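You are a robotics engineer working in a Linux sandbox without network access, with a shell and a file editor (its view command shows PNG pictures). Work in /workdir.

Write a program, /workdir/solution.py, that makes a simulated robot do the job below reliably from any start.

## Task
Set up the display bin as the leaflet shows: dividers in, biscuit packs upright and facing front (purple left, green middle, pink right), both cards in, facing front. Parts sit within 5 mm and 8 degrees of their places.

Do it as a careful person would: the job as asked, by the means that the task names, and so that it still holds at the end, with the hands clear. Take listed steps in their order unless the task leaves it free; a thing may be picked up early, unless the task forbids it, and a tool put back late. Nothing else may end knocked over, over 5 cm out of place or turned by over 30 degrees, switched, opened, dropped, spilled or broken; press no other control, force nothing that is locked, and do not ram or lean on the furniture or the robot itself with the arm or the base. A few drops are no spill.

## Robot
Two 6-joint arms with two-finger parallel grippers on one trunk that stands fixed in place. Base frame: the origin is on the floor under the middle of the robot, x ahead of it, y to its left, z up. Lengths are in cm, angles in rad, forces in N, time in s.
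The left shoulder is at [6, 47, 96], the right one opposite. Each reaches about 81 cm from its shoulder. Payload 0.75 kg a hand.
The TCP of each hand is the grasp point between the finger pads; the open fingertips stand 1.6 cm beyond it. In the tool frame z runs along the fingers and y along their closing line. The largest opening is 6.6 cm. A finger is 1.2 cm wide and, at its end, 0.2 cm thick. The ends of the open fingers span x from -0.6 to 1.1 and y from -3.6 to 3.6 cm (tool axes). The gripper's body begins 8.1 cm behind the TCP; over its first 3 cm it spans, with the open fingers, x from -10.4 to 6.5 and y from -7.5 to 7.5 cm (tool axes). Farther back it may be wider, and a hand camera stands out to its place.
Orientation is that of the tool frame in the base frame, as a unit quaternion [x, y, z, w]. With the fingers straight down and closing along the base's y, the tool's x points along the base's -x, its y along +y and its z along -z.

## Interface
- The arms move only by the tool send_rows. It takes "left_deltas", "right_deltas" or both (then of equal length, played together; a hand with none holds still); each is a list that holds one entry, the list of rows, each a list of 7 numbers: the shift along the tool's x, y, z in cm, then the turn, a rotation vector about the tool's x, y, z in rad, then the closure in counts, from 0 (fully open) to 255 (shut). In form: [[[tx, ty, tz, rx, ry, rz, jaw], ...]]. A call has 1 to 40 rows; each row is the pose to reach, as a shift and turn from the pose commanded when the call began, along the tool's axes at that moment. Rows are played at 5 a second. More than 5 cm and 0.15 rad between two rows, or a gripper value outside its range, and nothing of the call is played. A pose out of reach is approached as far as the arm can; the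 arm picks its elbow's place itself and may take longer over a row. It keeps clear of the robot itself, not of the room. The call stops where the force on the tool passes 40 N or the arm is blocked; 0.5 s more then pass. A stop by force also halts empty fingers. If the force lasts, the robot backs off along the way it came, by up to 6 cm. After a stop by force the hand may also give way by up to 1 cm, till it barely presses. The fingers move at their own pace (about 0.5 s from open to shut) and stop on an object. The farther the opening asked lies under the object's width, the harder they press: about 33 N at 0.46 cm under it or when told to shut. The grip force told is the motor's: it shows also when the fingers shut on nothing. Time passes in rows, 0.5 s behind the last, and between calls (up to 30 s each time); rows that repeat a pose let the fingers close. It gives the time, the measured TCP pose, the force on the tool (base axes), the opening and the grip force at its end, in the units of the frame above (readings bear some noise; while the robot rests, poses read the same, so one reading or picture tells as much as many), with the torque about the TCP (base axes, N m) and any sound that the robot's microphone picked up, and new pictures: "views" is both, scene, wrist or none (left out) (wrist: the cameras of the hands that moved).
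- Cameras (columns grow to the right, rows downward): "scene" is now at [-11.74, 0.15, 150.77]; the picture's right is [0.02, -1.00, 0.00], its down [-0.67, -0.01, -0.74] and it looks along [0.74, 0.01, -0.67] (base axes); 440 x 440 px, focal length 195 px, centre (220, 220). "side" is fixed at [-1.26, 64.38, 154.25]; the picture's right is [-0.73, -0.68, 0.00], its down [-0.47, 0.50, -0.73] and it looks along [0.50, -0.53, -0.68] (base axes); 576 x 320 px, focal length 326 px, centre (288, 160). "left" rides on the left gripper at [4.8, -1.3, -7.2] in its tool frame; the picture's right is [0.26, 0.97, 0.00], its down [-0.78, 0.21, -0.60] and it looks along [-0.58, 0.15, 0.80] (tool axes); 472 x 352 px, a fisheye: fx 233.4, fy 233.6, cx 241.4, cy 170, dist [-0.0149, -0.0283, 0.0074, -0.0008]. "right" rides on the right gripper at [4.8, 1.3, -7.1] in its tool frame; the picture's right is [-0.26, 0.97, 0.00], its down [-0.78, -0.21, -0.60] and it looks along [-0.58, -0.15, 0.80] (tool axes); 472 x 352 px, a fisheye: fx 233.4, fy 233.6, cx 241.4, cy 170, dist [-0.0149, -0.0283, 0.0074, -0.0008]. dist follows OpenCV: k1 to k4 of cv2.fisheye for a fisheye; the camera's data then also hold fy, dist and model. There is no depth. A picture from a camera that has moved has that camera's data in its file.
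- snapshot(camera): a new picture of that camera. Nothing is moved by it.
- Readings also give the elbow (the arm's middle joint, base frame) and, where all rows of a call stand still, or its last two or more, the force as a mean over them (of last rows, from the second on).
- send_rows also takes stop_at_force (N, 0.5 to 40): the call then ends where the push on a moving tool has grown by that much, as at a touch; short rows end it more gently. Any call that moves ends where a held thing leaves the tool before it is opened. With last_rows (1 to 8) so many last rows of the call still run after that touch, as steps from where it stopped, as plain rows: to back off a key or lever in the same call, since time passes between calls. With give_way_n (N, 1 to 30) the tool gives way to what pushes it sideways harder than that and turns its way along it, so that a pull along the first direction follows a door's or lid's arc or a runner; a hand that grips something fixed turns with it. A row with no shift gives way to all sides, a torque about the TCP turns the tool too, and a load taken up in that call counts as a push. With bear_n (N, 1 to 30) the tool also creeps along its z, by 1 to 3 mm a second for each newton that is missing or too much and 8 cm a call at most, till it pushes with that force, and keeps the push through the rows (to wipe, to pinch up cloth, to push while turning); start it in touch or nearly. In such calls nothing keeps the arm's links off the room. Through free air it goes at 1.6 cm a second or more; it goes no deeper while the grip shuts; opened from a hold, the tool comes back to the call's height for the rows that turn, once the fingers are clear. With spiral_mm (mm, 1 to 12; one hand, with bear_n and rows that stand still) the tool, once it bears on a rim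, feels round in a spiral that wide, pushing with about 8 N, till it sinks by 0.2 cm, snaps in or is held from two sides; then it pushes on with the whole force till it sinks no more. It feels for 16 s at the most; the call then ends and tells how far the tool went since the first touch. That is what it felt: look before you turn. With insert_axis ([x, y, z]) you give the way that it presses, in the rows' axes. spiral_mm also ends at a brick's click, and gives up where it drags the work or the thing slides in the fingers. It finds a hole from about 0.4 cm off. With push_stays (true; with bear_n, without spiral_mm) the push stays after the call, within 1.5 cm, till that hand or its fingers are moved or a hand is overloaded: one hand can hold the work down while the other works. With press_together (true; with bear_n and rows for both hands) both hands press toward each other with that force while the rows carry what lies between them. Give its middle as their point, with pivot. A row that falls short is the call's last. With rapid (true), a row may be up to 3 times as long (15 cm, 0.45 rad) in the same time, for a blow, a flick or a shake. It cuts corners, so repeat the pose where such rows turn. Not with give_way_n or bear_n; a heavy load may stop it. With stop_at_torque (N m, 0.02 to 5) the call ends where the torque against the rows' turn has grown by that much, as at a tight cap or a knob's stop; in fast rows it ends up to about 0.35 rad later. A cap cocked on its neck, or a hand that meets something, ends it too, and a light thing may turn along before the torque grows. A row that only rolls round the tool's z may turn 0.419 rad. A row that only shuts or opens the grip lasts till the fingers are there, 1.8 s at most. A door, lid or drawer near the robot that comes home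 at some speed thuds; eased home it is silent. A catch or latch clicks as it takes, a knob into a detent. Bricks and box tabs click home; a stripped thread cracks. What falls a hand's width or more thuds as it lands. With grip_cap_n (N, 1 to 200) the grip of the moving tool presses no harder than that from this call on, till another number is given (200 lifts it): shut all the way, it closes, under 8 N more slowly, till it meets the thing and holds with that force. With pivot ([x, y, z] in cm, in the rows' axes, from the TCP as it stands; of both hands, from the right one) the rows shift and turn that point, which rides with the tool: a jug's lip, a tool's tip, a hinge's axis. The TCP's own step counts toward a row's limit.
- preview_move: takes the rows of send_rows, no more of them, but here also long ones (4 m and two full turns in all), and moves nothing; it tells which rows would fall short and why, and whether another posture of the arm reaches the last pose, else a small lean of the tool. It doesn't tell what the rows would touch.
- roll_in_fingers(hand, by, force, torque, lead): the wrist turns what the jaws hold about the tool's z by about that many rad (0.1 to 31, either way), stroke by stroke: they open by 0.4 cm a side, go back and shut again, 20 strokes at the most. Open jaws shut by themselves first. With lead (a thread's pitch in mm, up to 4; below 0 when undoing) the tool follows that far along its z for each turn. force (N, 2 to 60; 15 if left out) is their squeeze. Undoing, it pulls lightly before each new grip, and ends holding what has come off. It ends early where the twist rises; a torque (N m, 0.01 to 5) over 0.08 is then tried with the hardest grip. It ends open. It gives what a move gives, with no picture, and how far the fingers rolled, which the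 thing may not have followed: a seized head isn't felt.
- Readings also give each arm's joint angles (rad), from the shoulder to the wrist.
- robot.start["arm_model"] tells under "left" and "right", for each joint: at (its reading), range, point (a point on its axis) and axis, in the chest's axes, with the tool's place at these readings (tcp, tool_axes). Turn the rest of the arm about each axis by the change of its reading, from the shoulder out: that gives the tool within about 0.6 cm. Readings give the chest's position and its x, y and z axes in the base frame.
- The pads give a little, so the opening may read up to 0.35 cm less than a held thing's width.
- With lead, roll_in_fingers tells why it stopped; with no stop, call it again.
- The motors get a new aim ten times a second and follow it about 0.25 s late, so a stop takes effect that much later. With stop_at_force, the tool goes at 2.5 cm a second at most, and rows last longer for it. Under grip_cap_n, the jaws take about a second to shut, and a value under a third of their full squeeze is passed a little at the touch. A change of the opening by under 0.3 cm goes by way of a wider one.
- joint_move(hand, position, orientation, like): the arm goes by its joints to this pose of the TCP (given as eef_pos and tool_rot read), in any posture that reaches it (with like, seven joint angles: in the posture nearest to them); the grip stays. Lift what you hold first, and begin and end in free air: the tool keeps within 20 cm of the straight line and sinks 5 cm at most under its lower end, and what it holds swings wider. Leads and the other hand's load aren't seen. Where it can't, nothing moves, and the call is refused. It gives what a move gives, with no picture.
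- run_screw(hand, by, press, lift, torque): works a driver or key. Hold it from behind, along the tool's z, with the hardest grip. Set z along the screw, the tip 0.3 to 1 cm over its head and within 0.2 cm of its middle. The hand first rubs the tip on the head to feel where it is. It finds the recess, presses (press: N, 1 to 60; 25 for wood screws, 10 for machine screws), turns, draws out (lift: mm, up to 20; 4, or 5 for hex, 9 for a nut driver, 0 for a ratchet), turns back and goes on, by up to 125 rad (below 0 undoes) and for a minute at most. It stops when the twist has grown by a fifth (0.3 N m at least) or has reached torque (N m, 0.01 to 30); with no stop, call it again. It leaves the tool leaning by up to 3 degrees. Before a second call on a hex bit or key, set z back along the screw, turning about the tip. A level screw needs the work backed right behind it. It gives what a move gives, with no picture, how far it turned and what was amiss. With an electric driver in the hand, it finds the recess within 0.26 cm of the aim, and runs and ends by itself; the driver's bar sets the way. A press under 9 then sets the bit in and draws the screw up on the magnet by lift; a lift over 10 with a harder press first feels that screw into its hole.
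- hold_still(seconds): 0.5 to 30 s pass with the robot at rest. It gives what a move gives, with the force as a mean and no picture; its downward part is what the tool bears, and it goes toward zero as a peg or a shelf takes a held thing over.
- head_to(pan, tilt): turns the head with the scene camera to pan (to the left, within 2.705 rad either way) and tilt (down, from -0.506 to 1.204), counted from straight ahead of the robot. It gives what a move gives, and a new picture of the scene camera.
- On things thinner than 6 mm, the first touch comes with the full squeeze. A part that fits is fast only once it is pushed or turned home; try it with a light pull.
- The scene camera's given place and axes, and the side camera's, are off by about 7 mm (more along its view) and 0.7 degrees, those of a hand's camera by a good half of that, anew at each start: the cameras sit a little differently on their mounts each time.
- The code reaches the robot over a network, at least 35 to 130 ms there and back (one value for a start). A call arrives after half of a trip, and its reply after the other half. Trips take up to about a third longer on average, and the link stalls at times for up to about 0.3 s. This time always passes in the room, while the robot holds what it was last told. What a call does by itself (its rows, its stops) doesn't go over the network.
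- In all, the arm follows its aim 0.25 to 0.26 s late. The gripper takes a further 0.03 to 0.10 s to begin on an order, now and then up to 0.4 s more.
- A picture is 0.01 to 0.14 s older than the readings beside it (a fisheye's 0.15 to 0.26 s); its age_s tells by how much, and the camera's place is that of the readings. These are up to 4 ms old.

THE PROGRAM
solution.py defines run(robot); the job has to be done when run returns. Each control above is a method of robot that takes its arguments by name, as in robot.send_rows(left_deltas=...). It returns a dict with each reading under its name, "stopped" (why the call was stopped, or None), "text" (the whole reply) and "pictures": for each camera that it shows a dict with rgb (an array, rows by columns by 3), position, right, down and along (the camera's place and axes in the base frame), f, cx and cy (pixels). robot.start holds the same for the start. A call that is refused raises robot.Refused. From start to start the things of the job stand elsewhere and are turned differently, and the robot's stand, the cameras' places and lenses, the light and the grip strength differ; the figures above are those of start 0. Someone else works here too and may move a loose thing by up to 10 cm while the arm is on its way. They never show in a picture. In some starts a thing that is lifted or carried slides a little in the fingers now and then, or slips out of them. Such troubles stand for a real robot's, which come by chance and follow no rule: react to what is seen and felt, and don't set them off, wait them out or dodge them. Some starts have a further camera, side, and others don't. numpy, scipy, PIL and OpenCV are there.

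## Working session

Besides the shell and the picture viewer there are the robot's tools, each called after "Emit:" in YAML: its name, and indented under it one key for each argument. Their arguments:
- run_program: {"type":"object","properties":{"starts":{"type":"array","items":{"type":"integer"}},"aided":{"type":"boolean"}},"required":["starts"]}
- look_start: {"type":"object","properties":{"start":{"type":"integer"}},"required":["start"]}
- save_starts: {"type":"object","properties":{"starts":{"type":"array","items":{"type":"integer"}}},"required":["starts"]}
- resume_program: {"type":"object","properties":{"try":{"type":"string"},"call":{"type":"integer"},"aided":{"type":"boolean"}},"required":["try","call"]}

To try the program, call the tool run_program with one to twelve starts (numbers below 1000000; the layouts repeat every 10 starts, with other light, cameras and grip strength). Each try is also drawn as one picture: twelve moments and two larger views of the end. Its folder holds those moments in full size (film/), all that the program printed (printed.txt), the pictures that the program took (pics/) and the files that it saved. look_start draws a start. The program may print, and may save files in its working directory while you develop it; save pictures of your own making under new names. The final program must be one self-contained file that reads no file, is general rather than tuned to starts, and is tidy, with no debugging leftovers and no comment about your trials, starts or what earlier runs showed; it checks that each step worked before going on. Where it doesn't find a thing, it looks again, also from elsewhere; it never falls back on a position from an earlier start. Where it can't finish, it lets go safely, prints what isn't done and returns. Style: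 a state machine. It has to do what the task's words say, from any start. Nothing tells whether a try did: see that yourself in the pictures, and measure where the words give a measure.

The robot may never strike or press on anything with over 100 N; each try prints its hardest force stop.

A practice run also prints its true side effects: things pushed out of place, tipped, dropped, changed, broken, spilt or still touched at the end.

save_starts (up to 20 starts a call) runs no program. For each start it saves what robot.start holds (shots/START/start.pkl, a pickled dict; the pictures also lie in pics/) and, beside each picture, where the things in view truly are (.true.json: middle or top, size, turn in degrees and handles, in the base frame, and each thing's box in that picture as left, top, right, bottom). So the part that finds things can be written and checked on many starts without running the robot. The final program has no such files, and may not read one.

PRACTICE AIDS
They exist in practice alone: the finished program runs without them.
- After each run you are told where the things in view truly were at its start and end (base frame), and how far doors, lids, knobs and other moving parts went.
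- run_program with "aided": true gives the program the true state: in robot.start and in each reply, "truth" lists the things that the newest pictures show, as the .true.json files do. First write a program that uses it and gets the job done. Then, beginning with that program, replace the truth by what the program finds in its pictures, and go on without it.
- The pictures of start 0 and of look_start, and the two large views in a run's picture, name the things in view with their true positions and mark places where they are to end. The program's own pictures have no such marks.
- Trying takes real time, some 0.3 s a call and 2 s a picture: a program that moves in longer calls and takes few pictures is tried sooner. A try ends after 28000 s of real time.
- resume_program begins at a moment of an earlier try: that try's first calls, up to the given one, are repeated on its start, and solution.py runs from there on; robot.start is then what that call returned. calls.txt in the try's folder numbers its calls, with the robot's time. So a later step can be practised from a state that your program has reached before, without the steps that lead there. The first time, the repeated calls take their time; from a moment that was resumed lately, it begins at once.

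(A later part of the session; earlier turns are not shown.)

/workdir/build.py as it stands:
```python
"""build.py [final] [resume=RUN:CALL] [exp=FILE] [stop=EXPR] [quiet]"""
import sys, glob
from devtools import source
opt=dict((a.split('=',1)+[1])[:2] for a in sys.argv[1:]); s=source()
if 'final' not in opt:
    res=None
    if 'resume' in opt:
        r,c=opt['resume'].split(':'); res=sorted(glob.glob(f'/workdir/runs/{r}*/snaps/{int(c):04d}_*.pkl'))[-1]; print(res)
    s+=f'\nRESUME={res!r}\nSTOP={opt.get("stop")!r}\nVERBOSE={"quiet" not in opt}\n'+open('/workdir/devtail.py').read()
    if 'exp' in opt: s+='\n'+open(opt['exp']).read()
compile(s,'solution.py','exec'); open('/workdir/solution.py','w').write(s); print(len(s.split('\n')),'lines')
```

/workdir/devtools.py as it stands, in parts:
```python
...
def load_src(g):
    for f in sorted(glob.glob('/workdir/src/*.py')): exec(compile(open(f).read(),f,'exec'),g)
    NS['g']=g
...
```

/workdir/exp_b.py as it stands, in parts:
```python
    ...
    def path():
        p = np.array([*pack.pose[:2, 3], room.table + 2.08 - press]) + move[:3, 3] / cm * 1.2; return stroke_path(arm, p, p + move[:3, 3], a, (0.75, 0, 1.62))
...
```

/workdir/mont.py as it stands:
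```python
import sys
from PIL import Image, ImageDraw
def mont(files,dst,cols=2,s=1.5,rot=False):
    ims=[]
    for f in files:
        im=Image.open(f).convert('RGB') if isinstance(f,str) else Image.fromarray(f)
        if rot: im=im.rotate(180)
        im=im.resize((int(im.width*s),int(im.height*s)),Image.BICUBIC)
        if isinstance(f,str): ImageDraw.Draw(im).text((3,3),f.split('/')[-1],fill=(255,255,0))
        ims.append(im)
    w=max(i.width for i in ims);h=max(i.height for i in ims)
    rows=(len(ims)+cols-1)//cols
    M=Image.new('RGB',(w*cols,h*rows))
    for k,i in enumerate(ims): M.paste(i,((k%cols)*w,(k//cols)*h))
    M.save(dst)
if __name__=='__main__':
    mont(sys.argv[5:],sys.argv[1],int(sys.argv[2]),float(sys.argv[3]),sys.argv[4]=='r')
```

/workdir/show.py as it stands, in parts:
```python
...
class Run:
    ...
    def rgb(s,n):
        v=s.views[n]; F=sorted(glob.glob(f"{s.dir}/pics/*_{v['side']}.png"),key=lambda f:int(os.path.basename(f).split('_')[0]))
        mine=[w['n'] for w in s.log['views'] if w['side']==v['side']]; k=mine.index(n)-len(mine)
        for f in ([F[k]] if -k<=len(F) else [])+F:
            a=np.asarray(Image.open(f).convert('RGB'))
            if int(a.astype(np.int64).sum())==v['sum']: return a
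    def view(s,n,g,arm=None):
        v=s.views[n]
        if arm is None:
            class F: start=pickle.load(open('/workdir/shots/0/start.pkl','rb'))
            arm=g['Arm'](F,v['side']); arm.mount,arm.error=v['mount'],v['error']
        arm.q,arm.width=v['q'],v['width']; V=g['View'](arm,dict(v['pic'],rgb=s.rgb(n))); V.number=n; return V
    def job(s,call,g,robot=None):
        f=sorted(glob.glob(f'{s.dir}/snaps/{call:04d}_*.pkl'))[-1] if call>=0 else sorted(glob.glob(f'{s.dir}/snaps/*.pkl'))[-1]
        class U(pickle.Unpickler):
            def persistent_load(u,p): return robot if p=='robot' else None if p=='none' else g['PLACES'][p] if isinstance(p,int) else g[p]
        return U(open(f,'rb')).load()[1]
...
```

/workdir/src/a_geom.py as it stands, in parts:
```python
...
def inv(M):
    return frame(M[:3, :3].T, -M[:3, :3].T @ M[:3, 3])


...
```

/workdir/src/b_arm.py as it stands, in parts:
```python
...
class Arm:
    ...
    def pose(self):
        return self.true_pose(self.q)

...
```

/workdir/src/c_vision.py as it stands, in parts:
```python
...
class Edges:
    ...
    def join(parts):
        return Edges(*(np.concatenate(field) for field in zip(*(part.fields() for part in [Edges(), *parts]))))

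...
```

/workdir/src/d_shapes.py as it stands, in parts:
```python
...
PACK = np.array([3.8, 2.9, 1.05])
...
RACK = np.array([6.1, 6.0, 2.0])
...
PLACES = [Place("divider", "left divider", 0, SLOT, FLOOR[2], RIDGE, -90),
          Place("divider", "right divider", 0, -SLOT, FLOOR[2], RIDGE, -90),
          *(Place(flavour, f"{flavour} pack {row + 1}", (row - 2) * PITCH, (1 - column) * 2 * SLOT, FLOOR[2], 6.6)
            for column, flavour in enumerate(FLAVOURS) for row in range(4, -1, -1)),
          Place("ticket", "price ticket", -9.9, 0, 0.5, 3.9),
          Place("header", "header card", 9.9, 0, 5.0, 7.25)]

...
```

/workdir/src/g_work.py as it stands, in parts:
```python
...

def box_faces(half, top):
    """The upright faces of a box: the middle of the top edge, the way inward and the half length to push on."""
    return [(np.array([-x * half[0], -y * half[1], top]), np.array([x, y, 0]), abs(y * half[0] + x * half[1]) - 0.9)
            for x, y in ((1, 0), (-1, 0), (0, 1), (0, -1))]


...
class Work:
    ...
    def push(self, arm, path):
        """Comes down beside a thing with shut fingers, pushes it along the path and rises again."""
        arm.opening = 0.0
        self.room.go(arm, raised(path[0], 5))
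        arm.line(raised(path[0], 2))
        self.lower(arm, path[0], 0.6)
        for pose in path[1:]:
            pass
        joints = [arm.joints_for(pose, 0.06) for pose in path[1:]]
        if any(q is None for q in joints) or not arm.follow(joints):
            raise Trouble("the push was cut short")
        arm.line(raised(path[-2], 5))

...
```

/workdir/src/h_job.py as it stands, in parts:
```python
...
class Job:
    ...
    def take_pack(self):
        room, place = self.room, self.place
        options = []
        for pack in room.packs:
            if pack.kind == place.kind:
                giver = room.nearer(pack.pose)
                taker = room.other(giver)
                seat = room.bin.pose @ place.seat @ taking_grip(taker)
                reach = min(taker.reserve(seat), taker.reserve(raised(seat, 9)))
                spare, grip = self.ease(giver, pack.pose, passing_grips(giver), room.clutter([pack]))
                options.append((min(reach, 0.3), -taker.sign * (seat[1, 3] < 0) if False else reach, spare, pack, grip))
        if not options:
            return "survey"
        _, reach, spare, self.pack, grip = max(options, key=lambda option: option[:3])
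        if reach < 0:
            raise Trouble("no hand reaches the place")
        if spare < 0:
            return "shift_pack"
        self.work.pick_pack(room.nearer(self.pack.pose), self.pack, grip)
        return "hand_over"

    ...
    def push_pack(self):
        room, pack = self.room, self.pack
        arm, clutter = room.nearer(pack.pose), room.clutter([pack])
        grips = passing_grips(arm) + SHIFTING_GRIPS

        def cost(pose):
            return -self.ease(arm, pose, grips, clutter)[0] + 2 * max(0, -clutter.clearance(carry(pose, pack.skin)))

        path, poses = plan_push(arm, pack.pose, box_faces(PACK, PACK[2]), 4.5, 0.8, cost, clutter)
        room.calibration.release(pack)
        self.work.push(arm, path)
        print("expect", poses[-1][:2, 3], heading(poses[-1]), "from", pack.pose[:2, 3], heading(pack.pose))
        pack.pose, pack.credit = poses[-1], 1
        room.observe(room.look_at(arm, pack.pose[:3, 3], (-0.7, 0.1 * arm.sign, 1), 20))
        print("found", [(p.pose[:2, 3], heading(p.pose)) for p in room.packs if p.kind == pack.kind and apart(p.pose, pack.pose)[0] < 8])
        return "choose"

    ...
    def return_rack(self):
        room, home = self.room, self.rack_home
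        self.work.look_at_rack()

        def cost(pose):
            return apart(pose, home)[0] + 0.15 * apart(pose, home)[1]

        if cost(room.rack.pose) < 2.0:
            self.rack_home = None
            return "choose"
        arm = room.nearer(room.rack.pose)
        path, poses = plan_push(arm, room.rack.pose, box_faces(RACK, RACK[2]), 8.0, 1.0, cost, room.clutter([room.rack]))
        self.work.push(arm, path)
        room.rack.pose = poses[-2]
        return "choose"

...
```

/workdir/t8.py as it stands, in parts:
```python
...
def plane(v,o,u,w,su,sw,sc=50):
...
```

View /workdir/v/a.png

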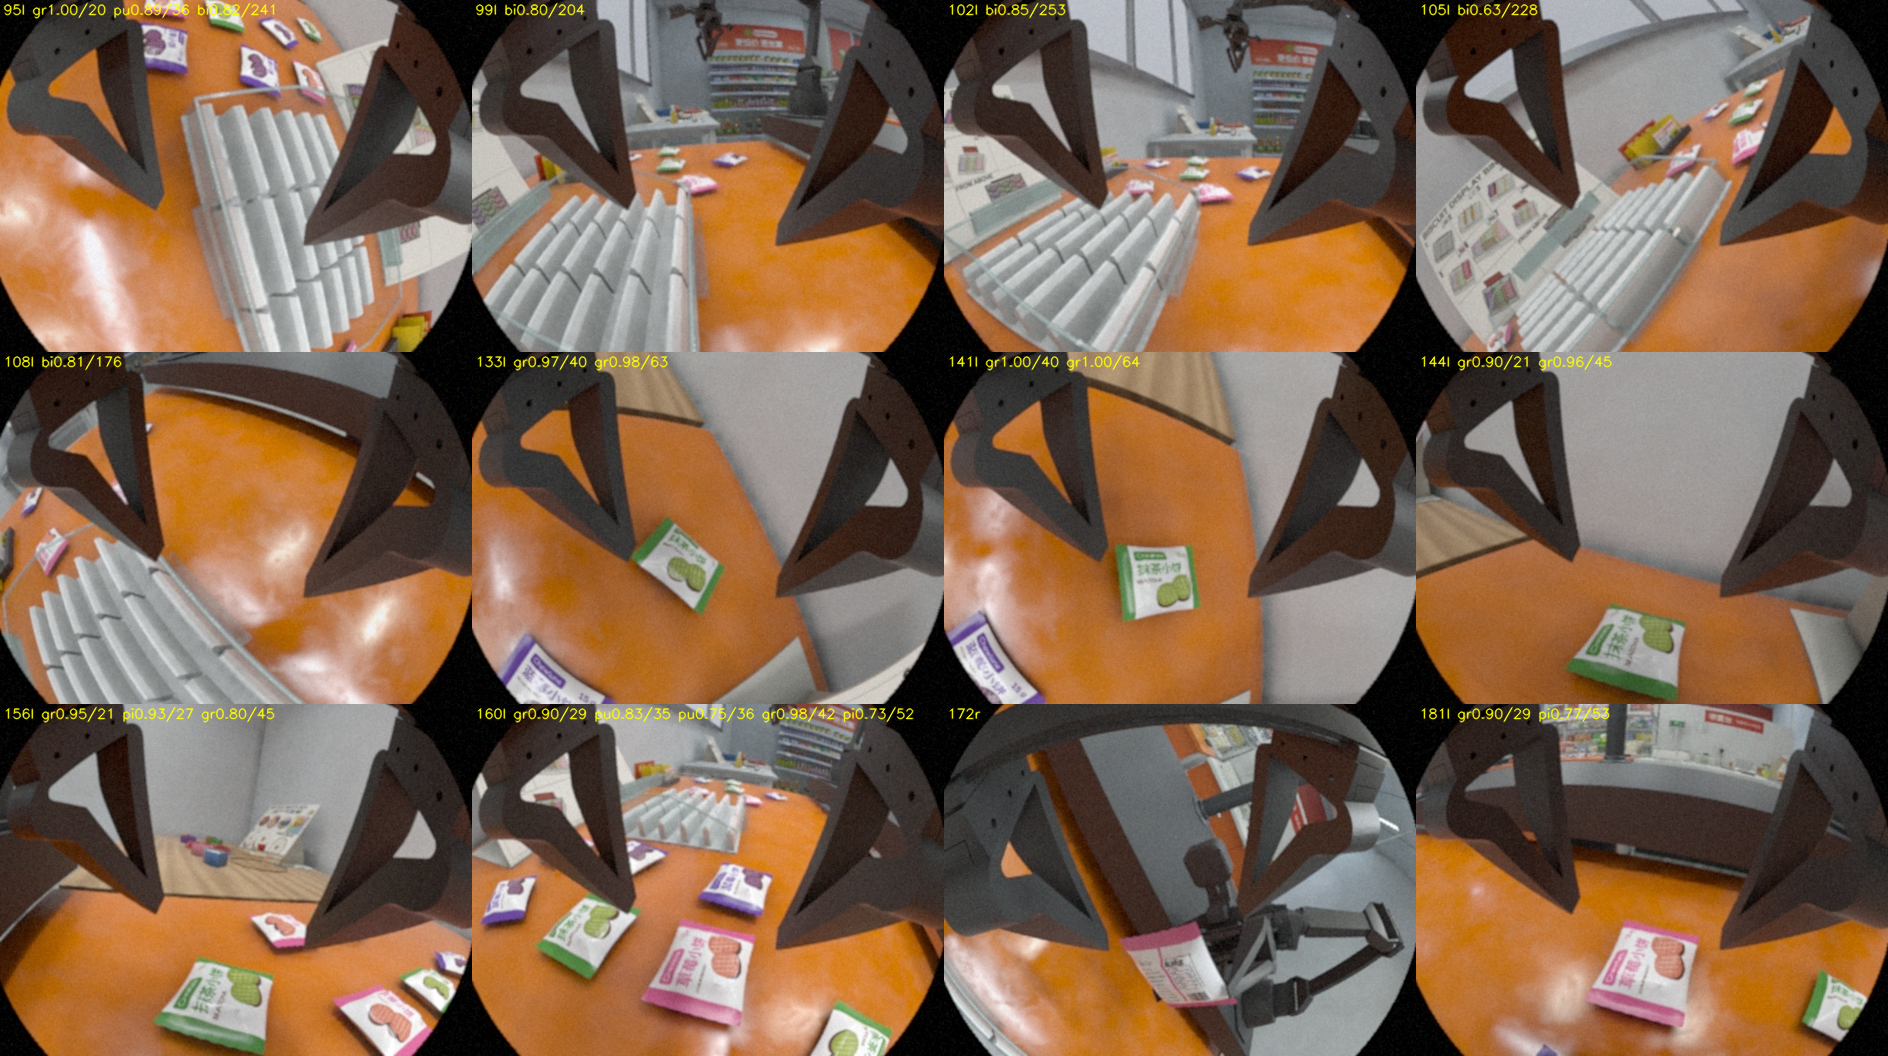

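```bash
cd /workdir
cat > t11.py <<'E'
from show import *
load_src(globals())
r=Run('017_start0'); job=r.job(-1,globals()); room=job.room
V={}
for n in (95,99,102,105,108):
    v=r.view(n,globals(),room.left); f=max([f for f in r.log['fits'] if f['n']==n and f['kind']=='bin'],key=lambda f:f['hits']); v.pose=inv(f['pose'])@f['camera']; print(n,f['score'],v.pose[:3,3]); V[n]=v; v.raw=r.rgb(n)
exec(open('t8.py').read().split("def plane")[1].split("X,Y,Z")[0].join(["def plane",""]))
X,Y,Z=np.eye(3)
def st(im):
    im=im.astype(np.float32); lo,hi=np.percentile(im,1),np.percentile(im,99.5); return np.clip((im-lo)/(hi-lo)*255,0,255).astype(np.uint8)
mont([st(plane(V[n],[0,4.6,0],X,Z,(-12,-8),(-1,6),110)) for n in (99,102,108,95)],'/workdir/v/b.png',4,1)
mont([st(plane(V[n],[-10.2,0,0],-Y,Z,(-7,7),(-1,6),60)) for n in (95,105,102)]+[st(plane(V[108],[0,0,3.5],-Y,X,(-7,7),(-13,-6),60))],'/workdir/v/c.png',2,1)
E
python t11.py
```

```text
95 0.8200571932733306 [-17.21   2.69  17.15]
99 0.8007188150111366 [-10.1   17.05  14.43]
102 0.8504055592382378 [-14.23  17.4   13.46]
105 0.6257831590217456 [-23.28   3.93  11.2 ]
108 0.8050299989567562 [-9.82  7.72 18.36]
```

View /workdir/v/b.png

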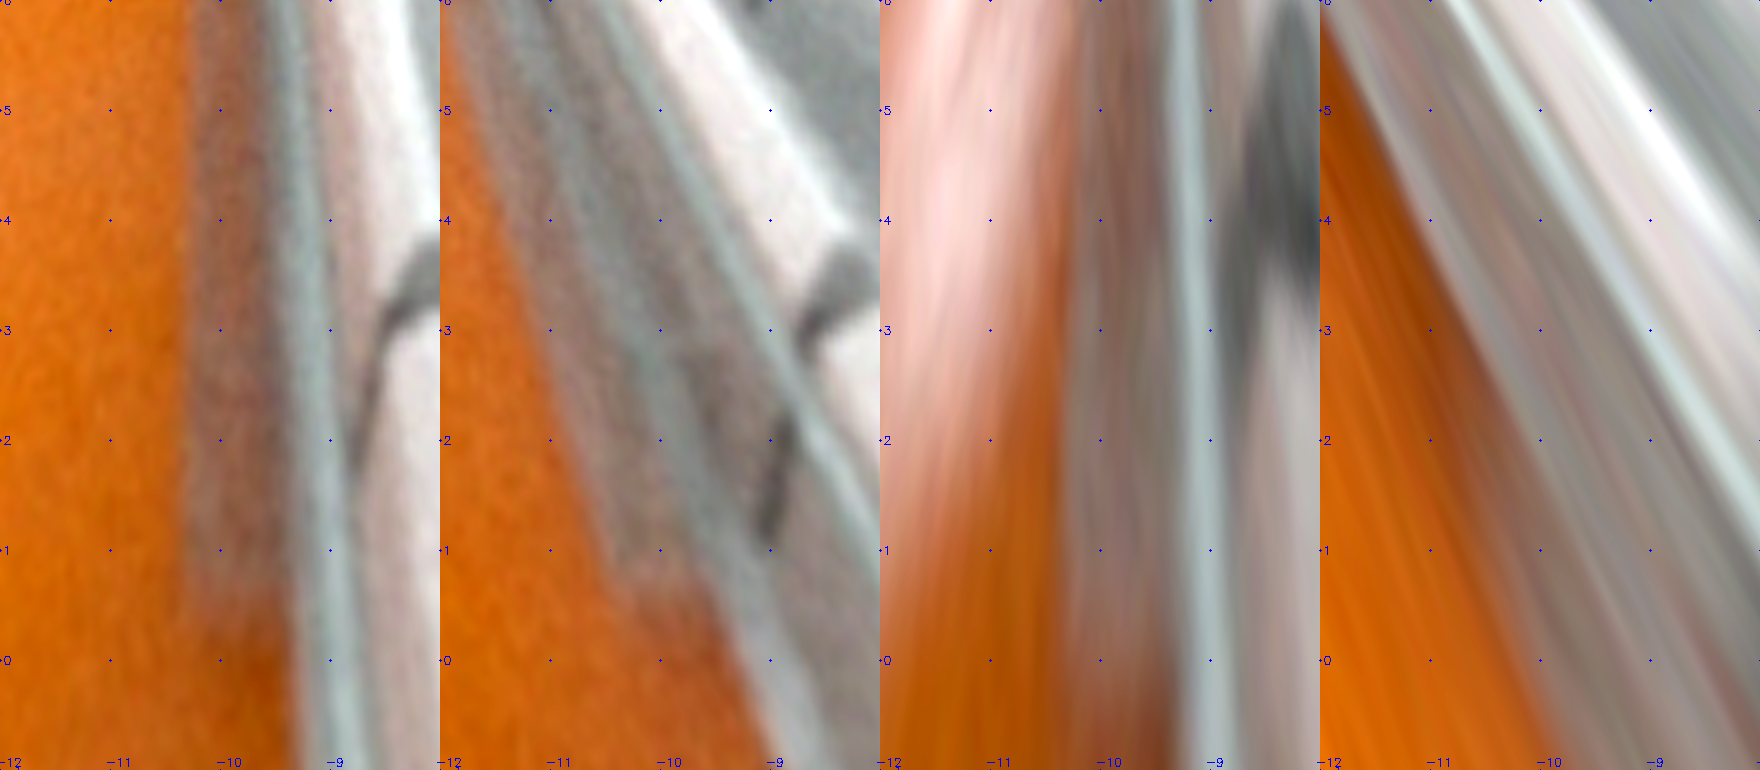

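View /workdir/v/c.png

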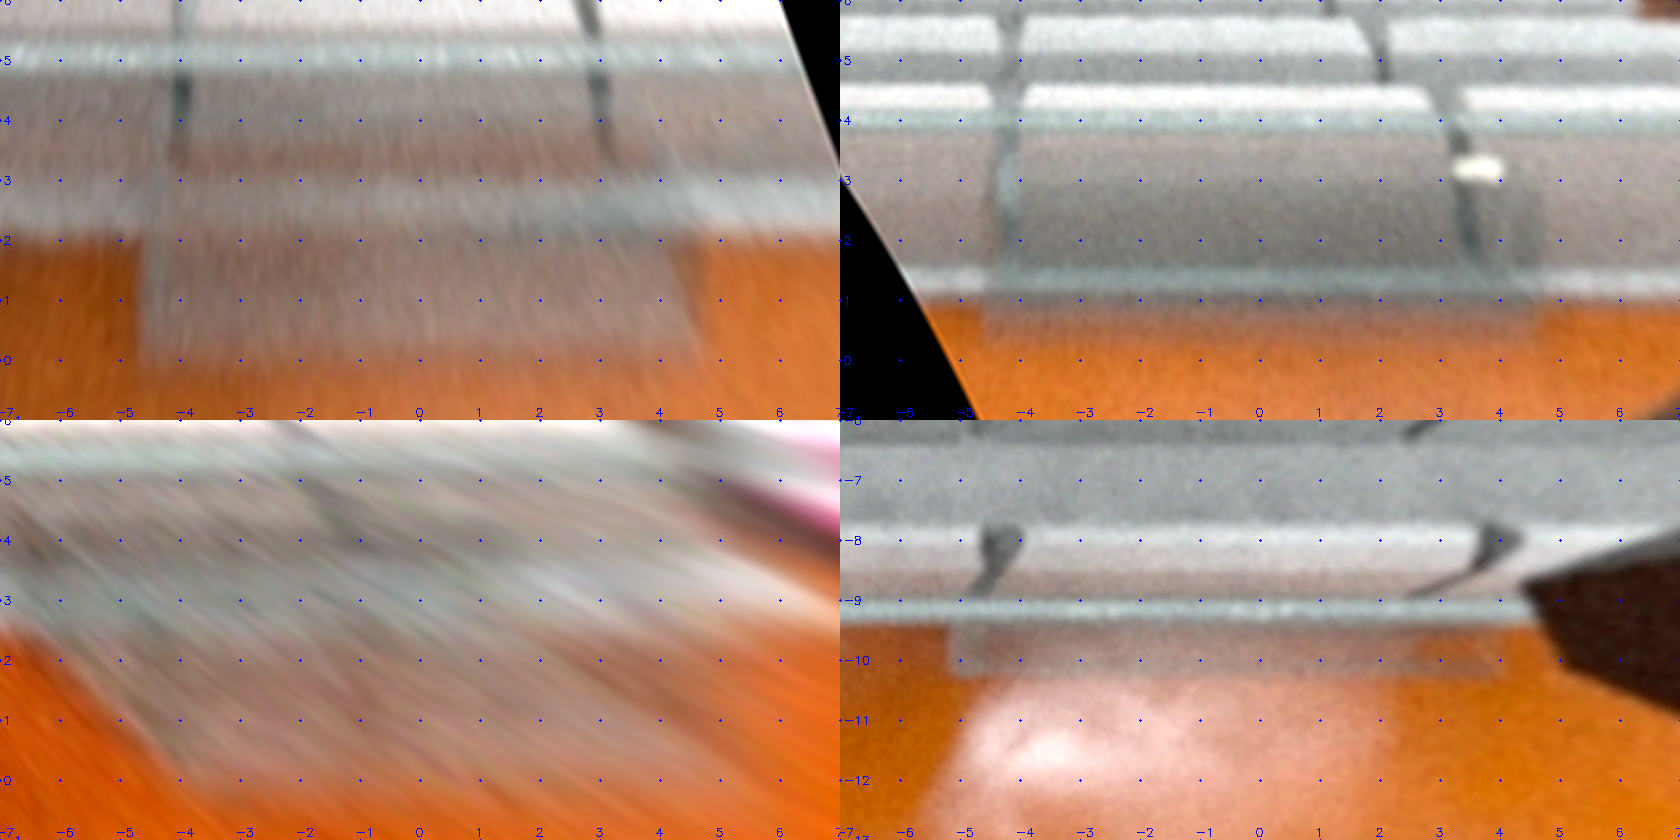

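```bash
cd /workdir
cat > ed.py <<'E'
def sub(f,a,b,n=1):
    f='/workdir/src/'+f if '/' not in f else f
    s=open(f).read(); assert a in s,(f,a); open(f,'w').write(s.replace(a,b,n))
E
python - <<'E'
from ed import sub
sub('d_shapes.py','''-9.9, 0, 0.5, 3.9),''','''-9.8, 0, 0.7, 3.4),''')
sub('d_shapes.py','''9.9, 0, 5.0, 7.25)]''','''9.8, 0, 4.9, 7.3)]''')
sub('g_work.py','''def box_faces(half, top):''','''def box_faces(half, top, corner):''')
sub('g_work.py','''abs(y * half[0] + x * half[1]) - 0.9)''','''abs(y * half[0] + x * half[1]) - corner)''')
sub('g_work.py','''        for pose in path[1:]:
            pass
''','')
sub('h_job.py','box_faces(PACK, PACK[2]), 4.5, 0.8,','box_faces(PACK, PACK[2], 1.2), 3.4, 1.4,')
sub('h_job.py','box_faces(RACK, RACK[2]), 8.0','box_faces(RACK, RACK[2], 1.2), 8.0')
sub('h_job.py','''-taker.sign * (seat[1, 3] < 0) if False else reach''','reach')
E
cat > exp_d.py <<'E'
PLACES[:] = PLACES[:2] + PLACES[-2:]
E
python build.py exp=exp_d.py
```

```text
1928 lines
```

Emit:
run_program:
  starts: [0,2]

```text
start 0: the program ran to its end; ended at 232 s after 145 calls; force stops 0; side effects: none; picture: runs/018_start0/film.png
truly, at the start (base frame, cm): bin divider middle [72.4, -35.4, 77.6], turned -90.0 degrees; bin divider middle [75.4, -35.4, 77.6], turned -90.0 degrees; price ticket middle [69.2, -35.5, 77.0], turned -90.0 degrees; header card middle [78.4, -35.4, 78.2], turned -90.0 degrees; blueberry biscuit pack middle [59.7, -44.3, 75.0], turned -117.0 degrees; blueberry biscuit pack middle [41.5, 21.9, 75.0], turned -100.0 degrees; blueberry biscuit pack middle [63.7, 31.8, 75.0], turned -56.0 degrees; blueberry biscuit pack middle [33.4, -33.4, 75.0], turned -134.0 degrees; blueberry biscuit pack middle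 [54.2, 20.1, 75.0], turned -110.0 degrees; matcha biscuit pack middle [46.8, -32.9, 75.0], turned -99.0 degrees; matcha biscuit pack middle [52.2, 31.8, 75.0], turned -94.0 degrees; matcha biscuit pack middle [48.6, -47.6, 75.0], turned -101.0 degrees; matcha biscuit pack middle [52.5, 48.5, 75.0], turned -94.0 degrees; matcha biscuit pack middle [77.4, 39.0, 75.0], turned -92.0 degrees; strawberry biscuit pack middle [42.9, 32.2, 75.0], turned -93.0 degrees; strawberry biscuit pack middle [41.6, -19.9, 75.0], turned -70.0 degrees
truly, at the end (base frame, cm): bin divider middle [72.4, -35.4, 77.6], turned -90.0 degrees; bin divider middle [75.4, -35.4, 77.6], turned -90.0 degrees; price ticket middle [69.2, -35.5, 77.0], turned -90.0 degrees; header card middle [78.4, -35.4, 78.2], turned -90.0 degrees; blueberry biscuit pack middle [61.7, -34.9, 75.0], turned -115.0 degrees; blueberry biscuit pack middle [41.5, 21.9, 75.0], turned -100.0 degrees; blueberry biscuit pack middle [63.7, 31.8, 75.0], turned -56.0 degrees; blueberry biscuit pack middle [33.4, -33.4, 75.0], turned -134.0 degrees; blueberry biscuit pack middle [54.2, 20.1, 75.0], turned -110.0 degrees; matcha biscuit pack middle [46.8, -32.9, 75.0], turned -99.0 degrees; matcha biscuit pack middle [52.2, 31.8, 75.0], turned -94.0 degrees; matcha biscuit pack middle [48.6, -47.6, 75.0], turned -101.0 degrees; matcha biscuit pack middle [52.5, 48.5, 75.0], turned -94.0 degrees; matcha biscuit pack middle [77.4, 39.0, 75.0], turned -92.0 degrees; strawberry biscuit pack middle [42.9, 32.2, 75.0], turned -93.0 degrees; strawberry biscuit pack middle [38.8, -23.7, 75.0], turned -30.0 degrees
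== 0 calibrate t=0
== 32 survey t=39
== 105 choose t=165
== 105 shift_pack t=165
== 118 choose t=186
== 118 pull_bin t=186
== 138 choose t=215
== 138 take_plate t=215
== 141 pull_rack t=220
== 141 shift_pack t=220
shift_pack: a pack is not where it was
== 145 recover t=232
table 74.15 offsets [array([ 0.9, -0.2, -0.1, -4.8, -0.9,  2.3]), array([ 0.1,  0.1,  0.1, -1.6,  0.1,  0.2])]
bin [42.41 -0.2 ] 2.3
rack [ 73.47 -36.29] -1.4
14 packs: gr 77.7 38.1 -93 c2; pi 64.8 19.5 -105 c2; pu 54.4 19.5 -110 c2; pu 64.0 31.1 -56 c2; pu 41.8 21.4 -100 c2; gr 52.9 47.8 -94 c2; gr 52.5 31.1 -95 c2; pi 43.5 47.0 -92 c2; pi 43.2 31.6 -93 c2; pu 33.3 -33.7 -134 c2; pi 55.6 -22.4 -72 c2; gr 48.4 -48.0 -102 c2; gr 46.7 -33.4 -99 c2; pi 38.8 -24.2 -30 c2
calls 145 pictures 37 robot time 232.4 real 141 cpu 19

start 2: the program ran to its end; ended at 220 s after 142 calls; force stops 0; side effects: none; picture: runs/018_start2/film.png
truly, at the start (base frame, cm): bin divider middle [74.1, -34.7, 77.6], turned -62.0 degrees; bin divider middle [76.8, -33.3, 77.6], turned -62.0 degrees; price ticket middle [71.3, -36.2, 77.0], turned -62.0 degrees; header card middle [79.5, -31.9, 78.2], turned -62.0 degrees; blueberry biscuit pack middle [55.3, -44.6, 75.0], turned -111.0 degrees; blueberry biscuit pack middle [37.5, 21.7, 75.0], turned -108.0 degrees; blueberry biscuit pack middle [70.6, 33.8, 75.0], turned -66.0 degrees; blueberry biscuit pack middle [44.4, -31.9, 75.0], turned -126.0 degrees; blueberry biscuit pack middle [54.1, 21.6, 75.0], turned -116.0 degrees; matcha biscuit pack middle [54.1, -32.3, 75.0], turned -86.0 degrees; matcha biscuit pack middle [53.1, 32.3, 75.0], turned -8.0 degrees; matcha biscuit pack middle [45.4, -47.0, 75.0], turned -69.0 degrees;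 matcha biscuit pack middle [53.4, 48.6, 75.0], turned -85.0 degrees; matcha biscuit pack middle [62.5, 49.3, 75.0], turned -83.0 degrees; strawberry biscuit pack middle [43.9, 31.8, 75.0], turned -84.0 degrees; strawberry biscuit pack middle [45.7, -20.1, 75.0], turned -98.0 degrees
truly, at the end (base frame, cm): bin divider middle [68.3, -36.0, 77.6], turned -87.0 degrees; bin divider middle [71.4, -36.0, 77.6], turned -87.0 degrees; price ticket middle [65.5, -36.3, 77.0], turned -87.0 degrees; header card middle [74.2, -35.8, 78.2], turned -87.0 degrees; blueberry biscuit pack middle [55.3, -44.6, 75.0], turned -111.0 degrees; blueberry biscuit pack middle [37.5, 21.7, 75.0], turned -108.0 degrees; blueberry biscuit pack middle [70.6, 33.8, 75.0], turned -66.0 degrees; blueberry biscuit pack middle [44.4, -31.9, 75.0], turned -126.0 degrees; blueberry biscuit pack middle [54.1, 21.6, 75.0], turned -116.0 degrees; matcha biscuit pack middle [54.1, -32.3, 75.0], turned -86.0 degrees; matcha biscuit pack middle [53.1, 32.3, 75.0], turned -8.0 degrees; matcha biscuit pack middle [45.4, -47.0, 75.0], turned -69.0 degrees; matcha biscuit pack middle [53.4, 48.6, 75.0], turned -85.0 degrees; matcha biscuit pack middle [62.5, 49.3, 75.0], turned -83.0 degrees; strawberry biscuit pack middle [43.9, 31.8, 75.0], turned -84.0 degrees; strawberry biscuit pack middle [45.7, -20.1, 75.0], turned -98.0 degrees
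== 0 calibrate t=0
== 32 survey t=39
== 105 choose t=162
== 105 pull_bin t=162
== 125 choose t=188
== 125 take_plate t=188
== 128 pull_rack t=194
== 133 choose t=206
== 133 take_plate t=206
take_plate: the rack does not show
== 142 recover t=220
table 74.14 offsets [array([-0.1, -0. ,  0.1, -1.5, -2.1, -2. ]), array([-0.6,  0. , -0.6,  0.2,  1.9, -3.2])]
bin [42.8  -0.26] 2.5
rack [ 69.85 -34.26] 0.1
15 packs: gr 54.0 47.9 -86 c2; gr 63.1 48.6 -84 c2; pu 54.5 21.1 -117 c2; pu 71.1 33.0 -66 c2; pi 64.6 21.9 -87 c2; pu 37.9 21.3 -108 c2; gr 53.5 31.7 -8 c2; pi 42.0 48.4 -88 c2; pi 44.3 31.3 -84 c2; pi 45.7 -20.5 -98 c2; pu 44.3 -32.2 -127 c2; pi 54.4 -19.7 -87 c2; pu 55.0 -45.1 -112 c2; gr 53.9 -32.8 -87 c2; gr 45.1 -47.3 -70 c2
calls 142 pictures 37 robot time 219.8 real 138 cpu 19
```

```bash
cd /workdir; python show.py 018_start0 a 4 1 100-150; python show.py 018_start2 b 4 1 100-150
```

```text
[101, 104, 108, 118, 121, 138, 141, 145]
[101, 104, 108, 125, 128, 136, 139, 142]
```

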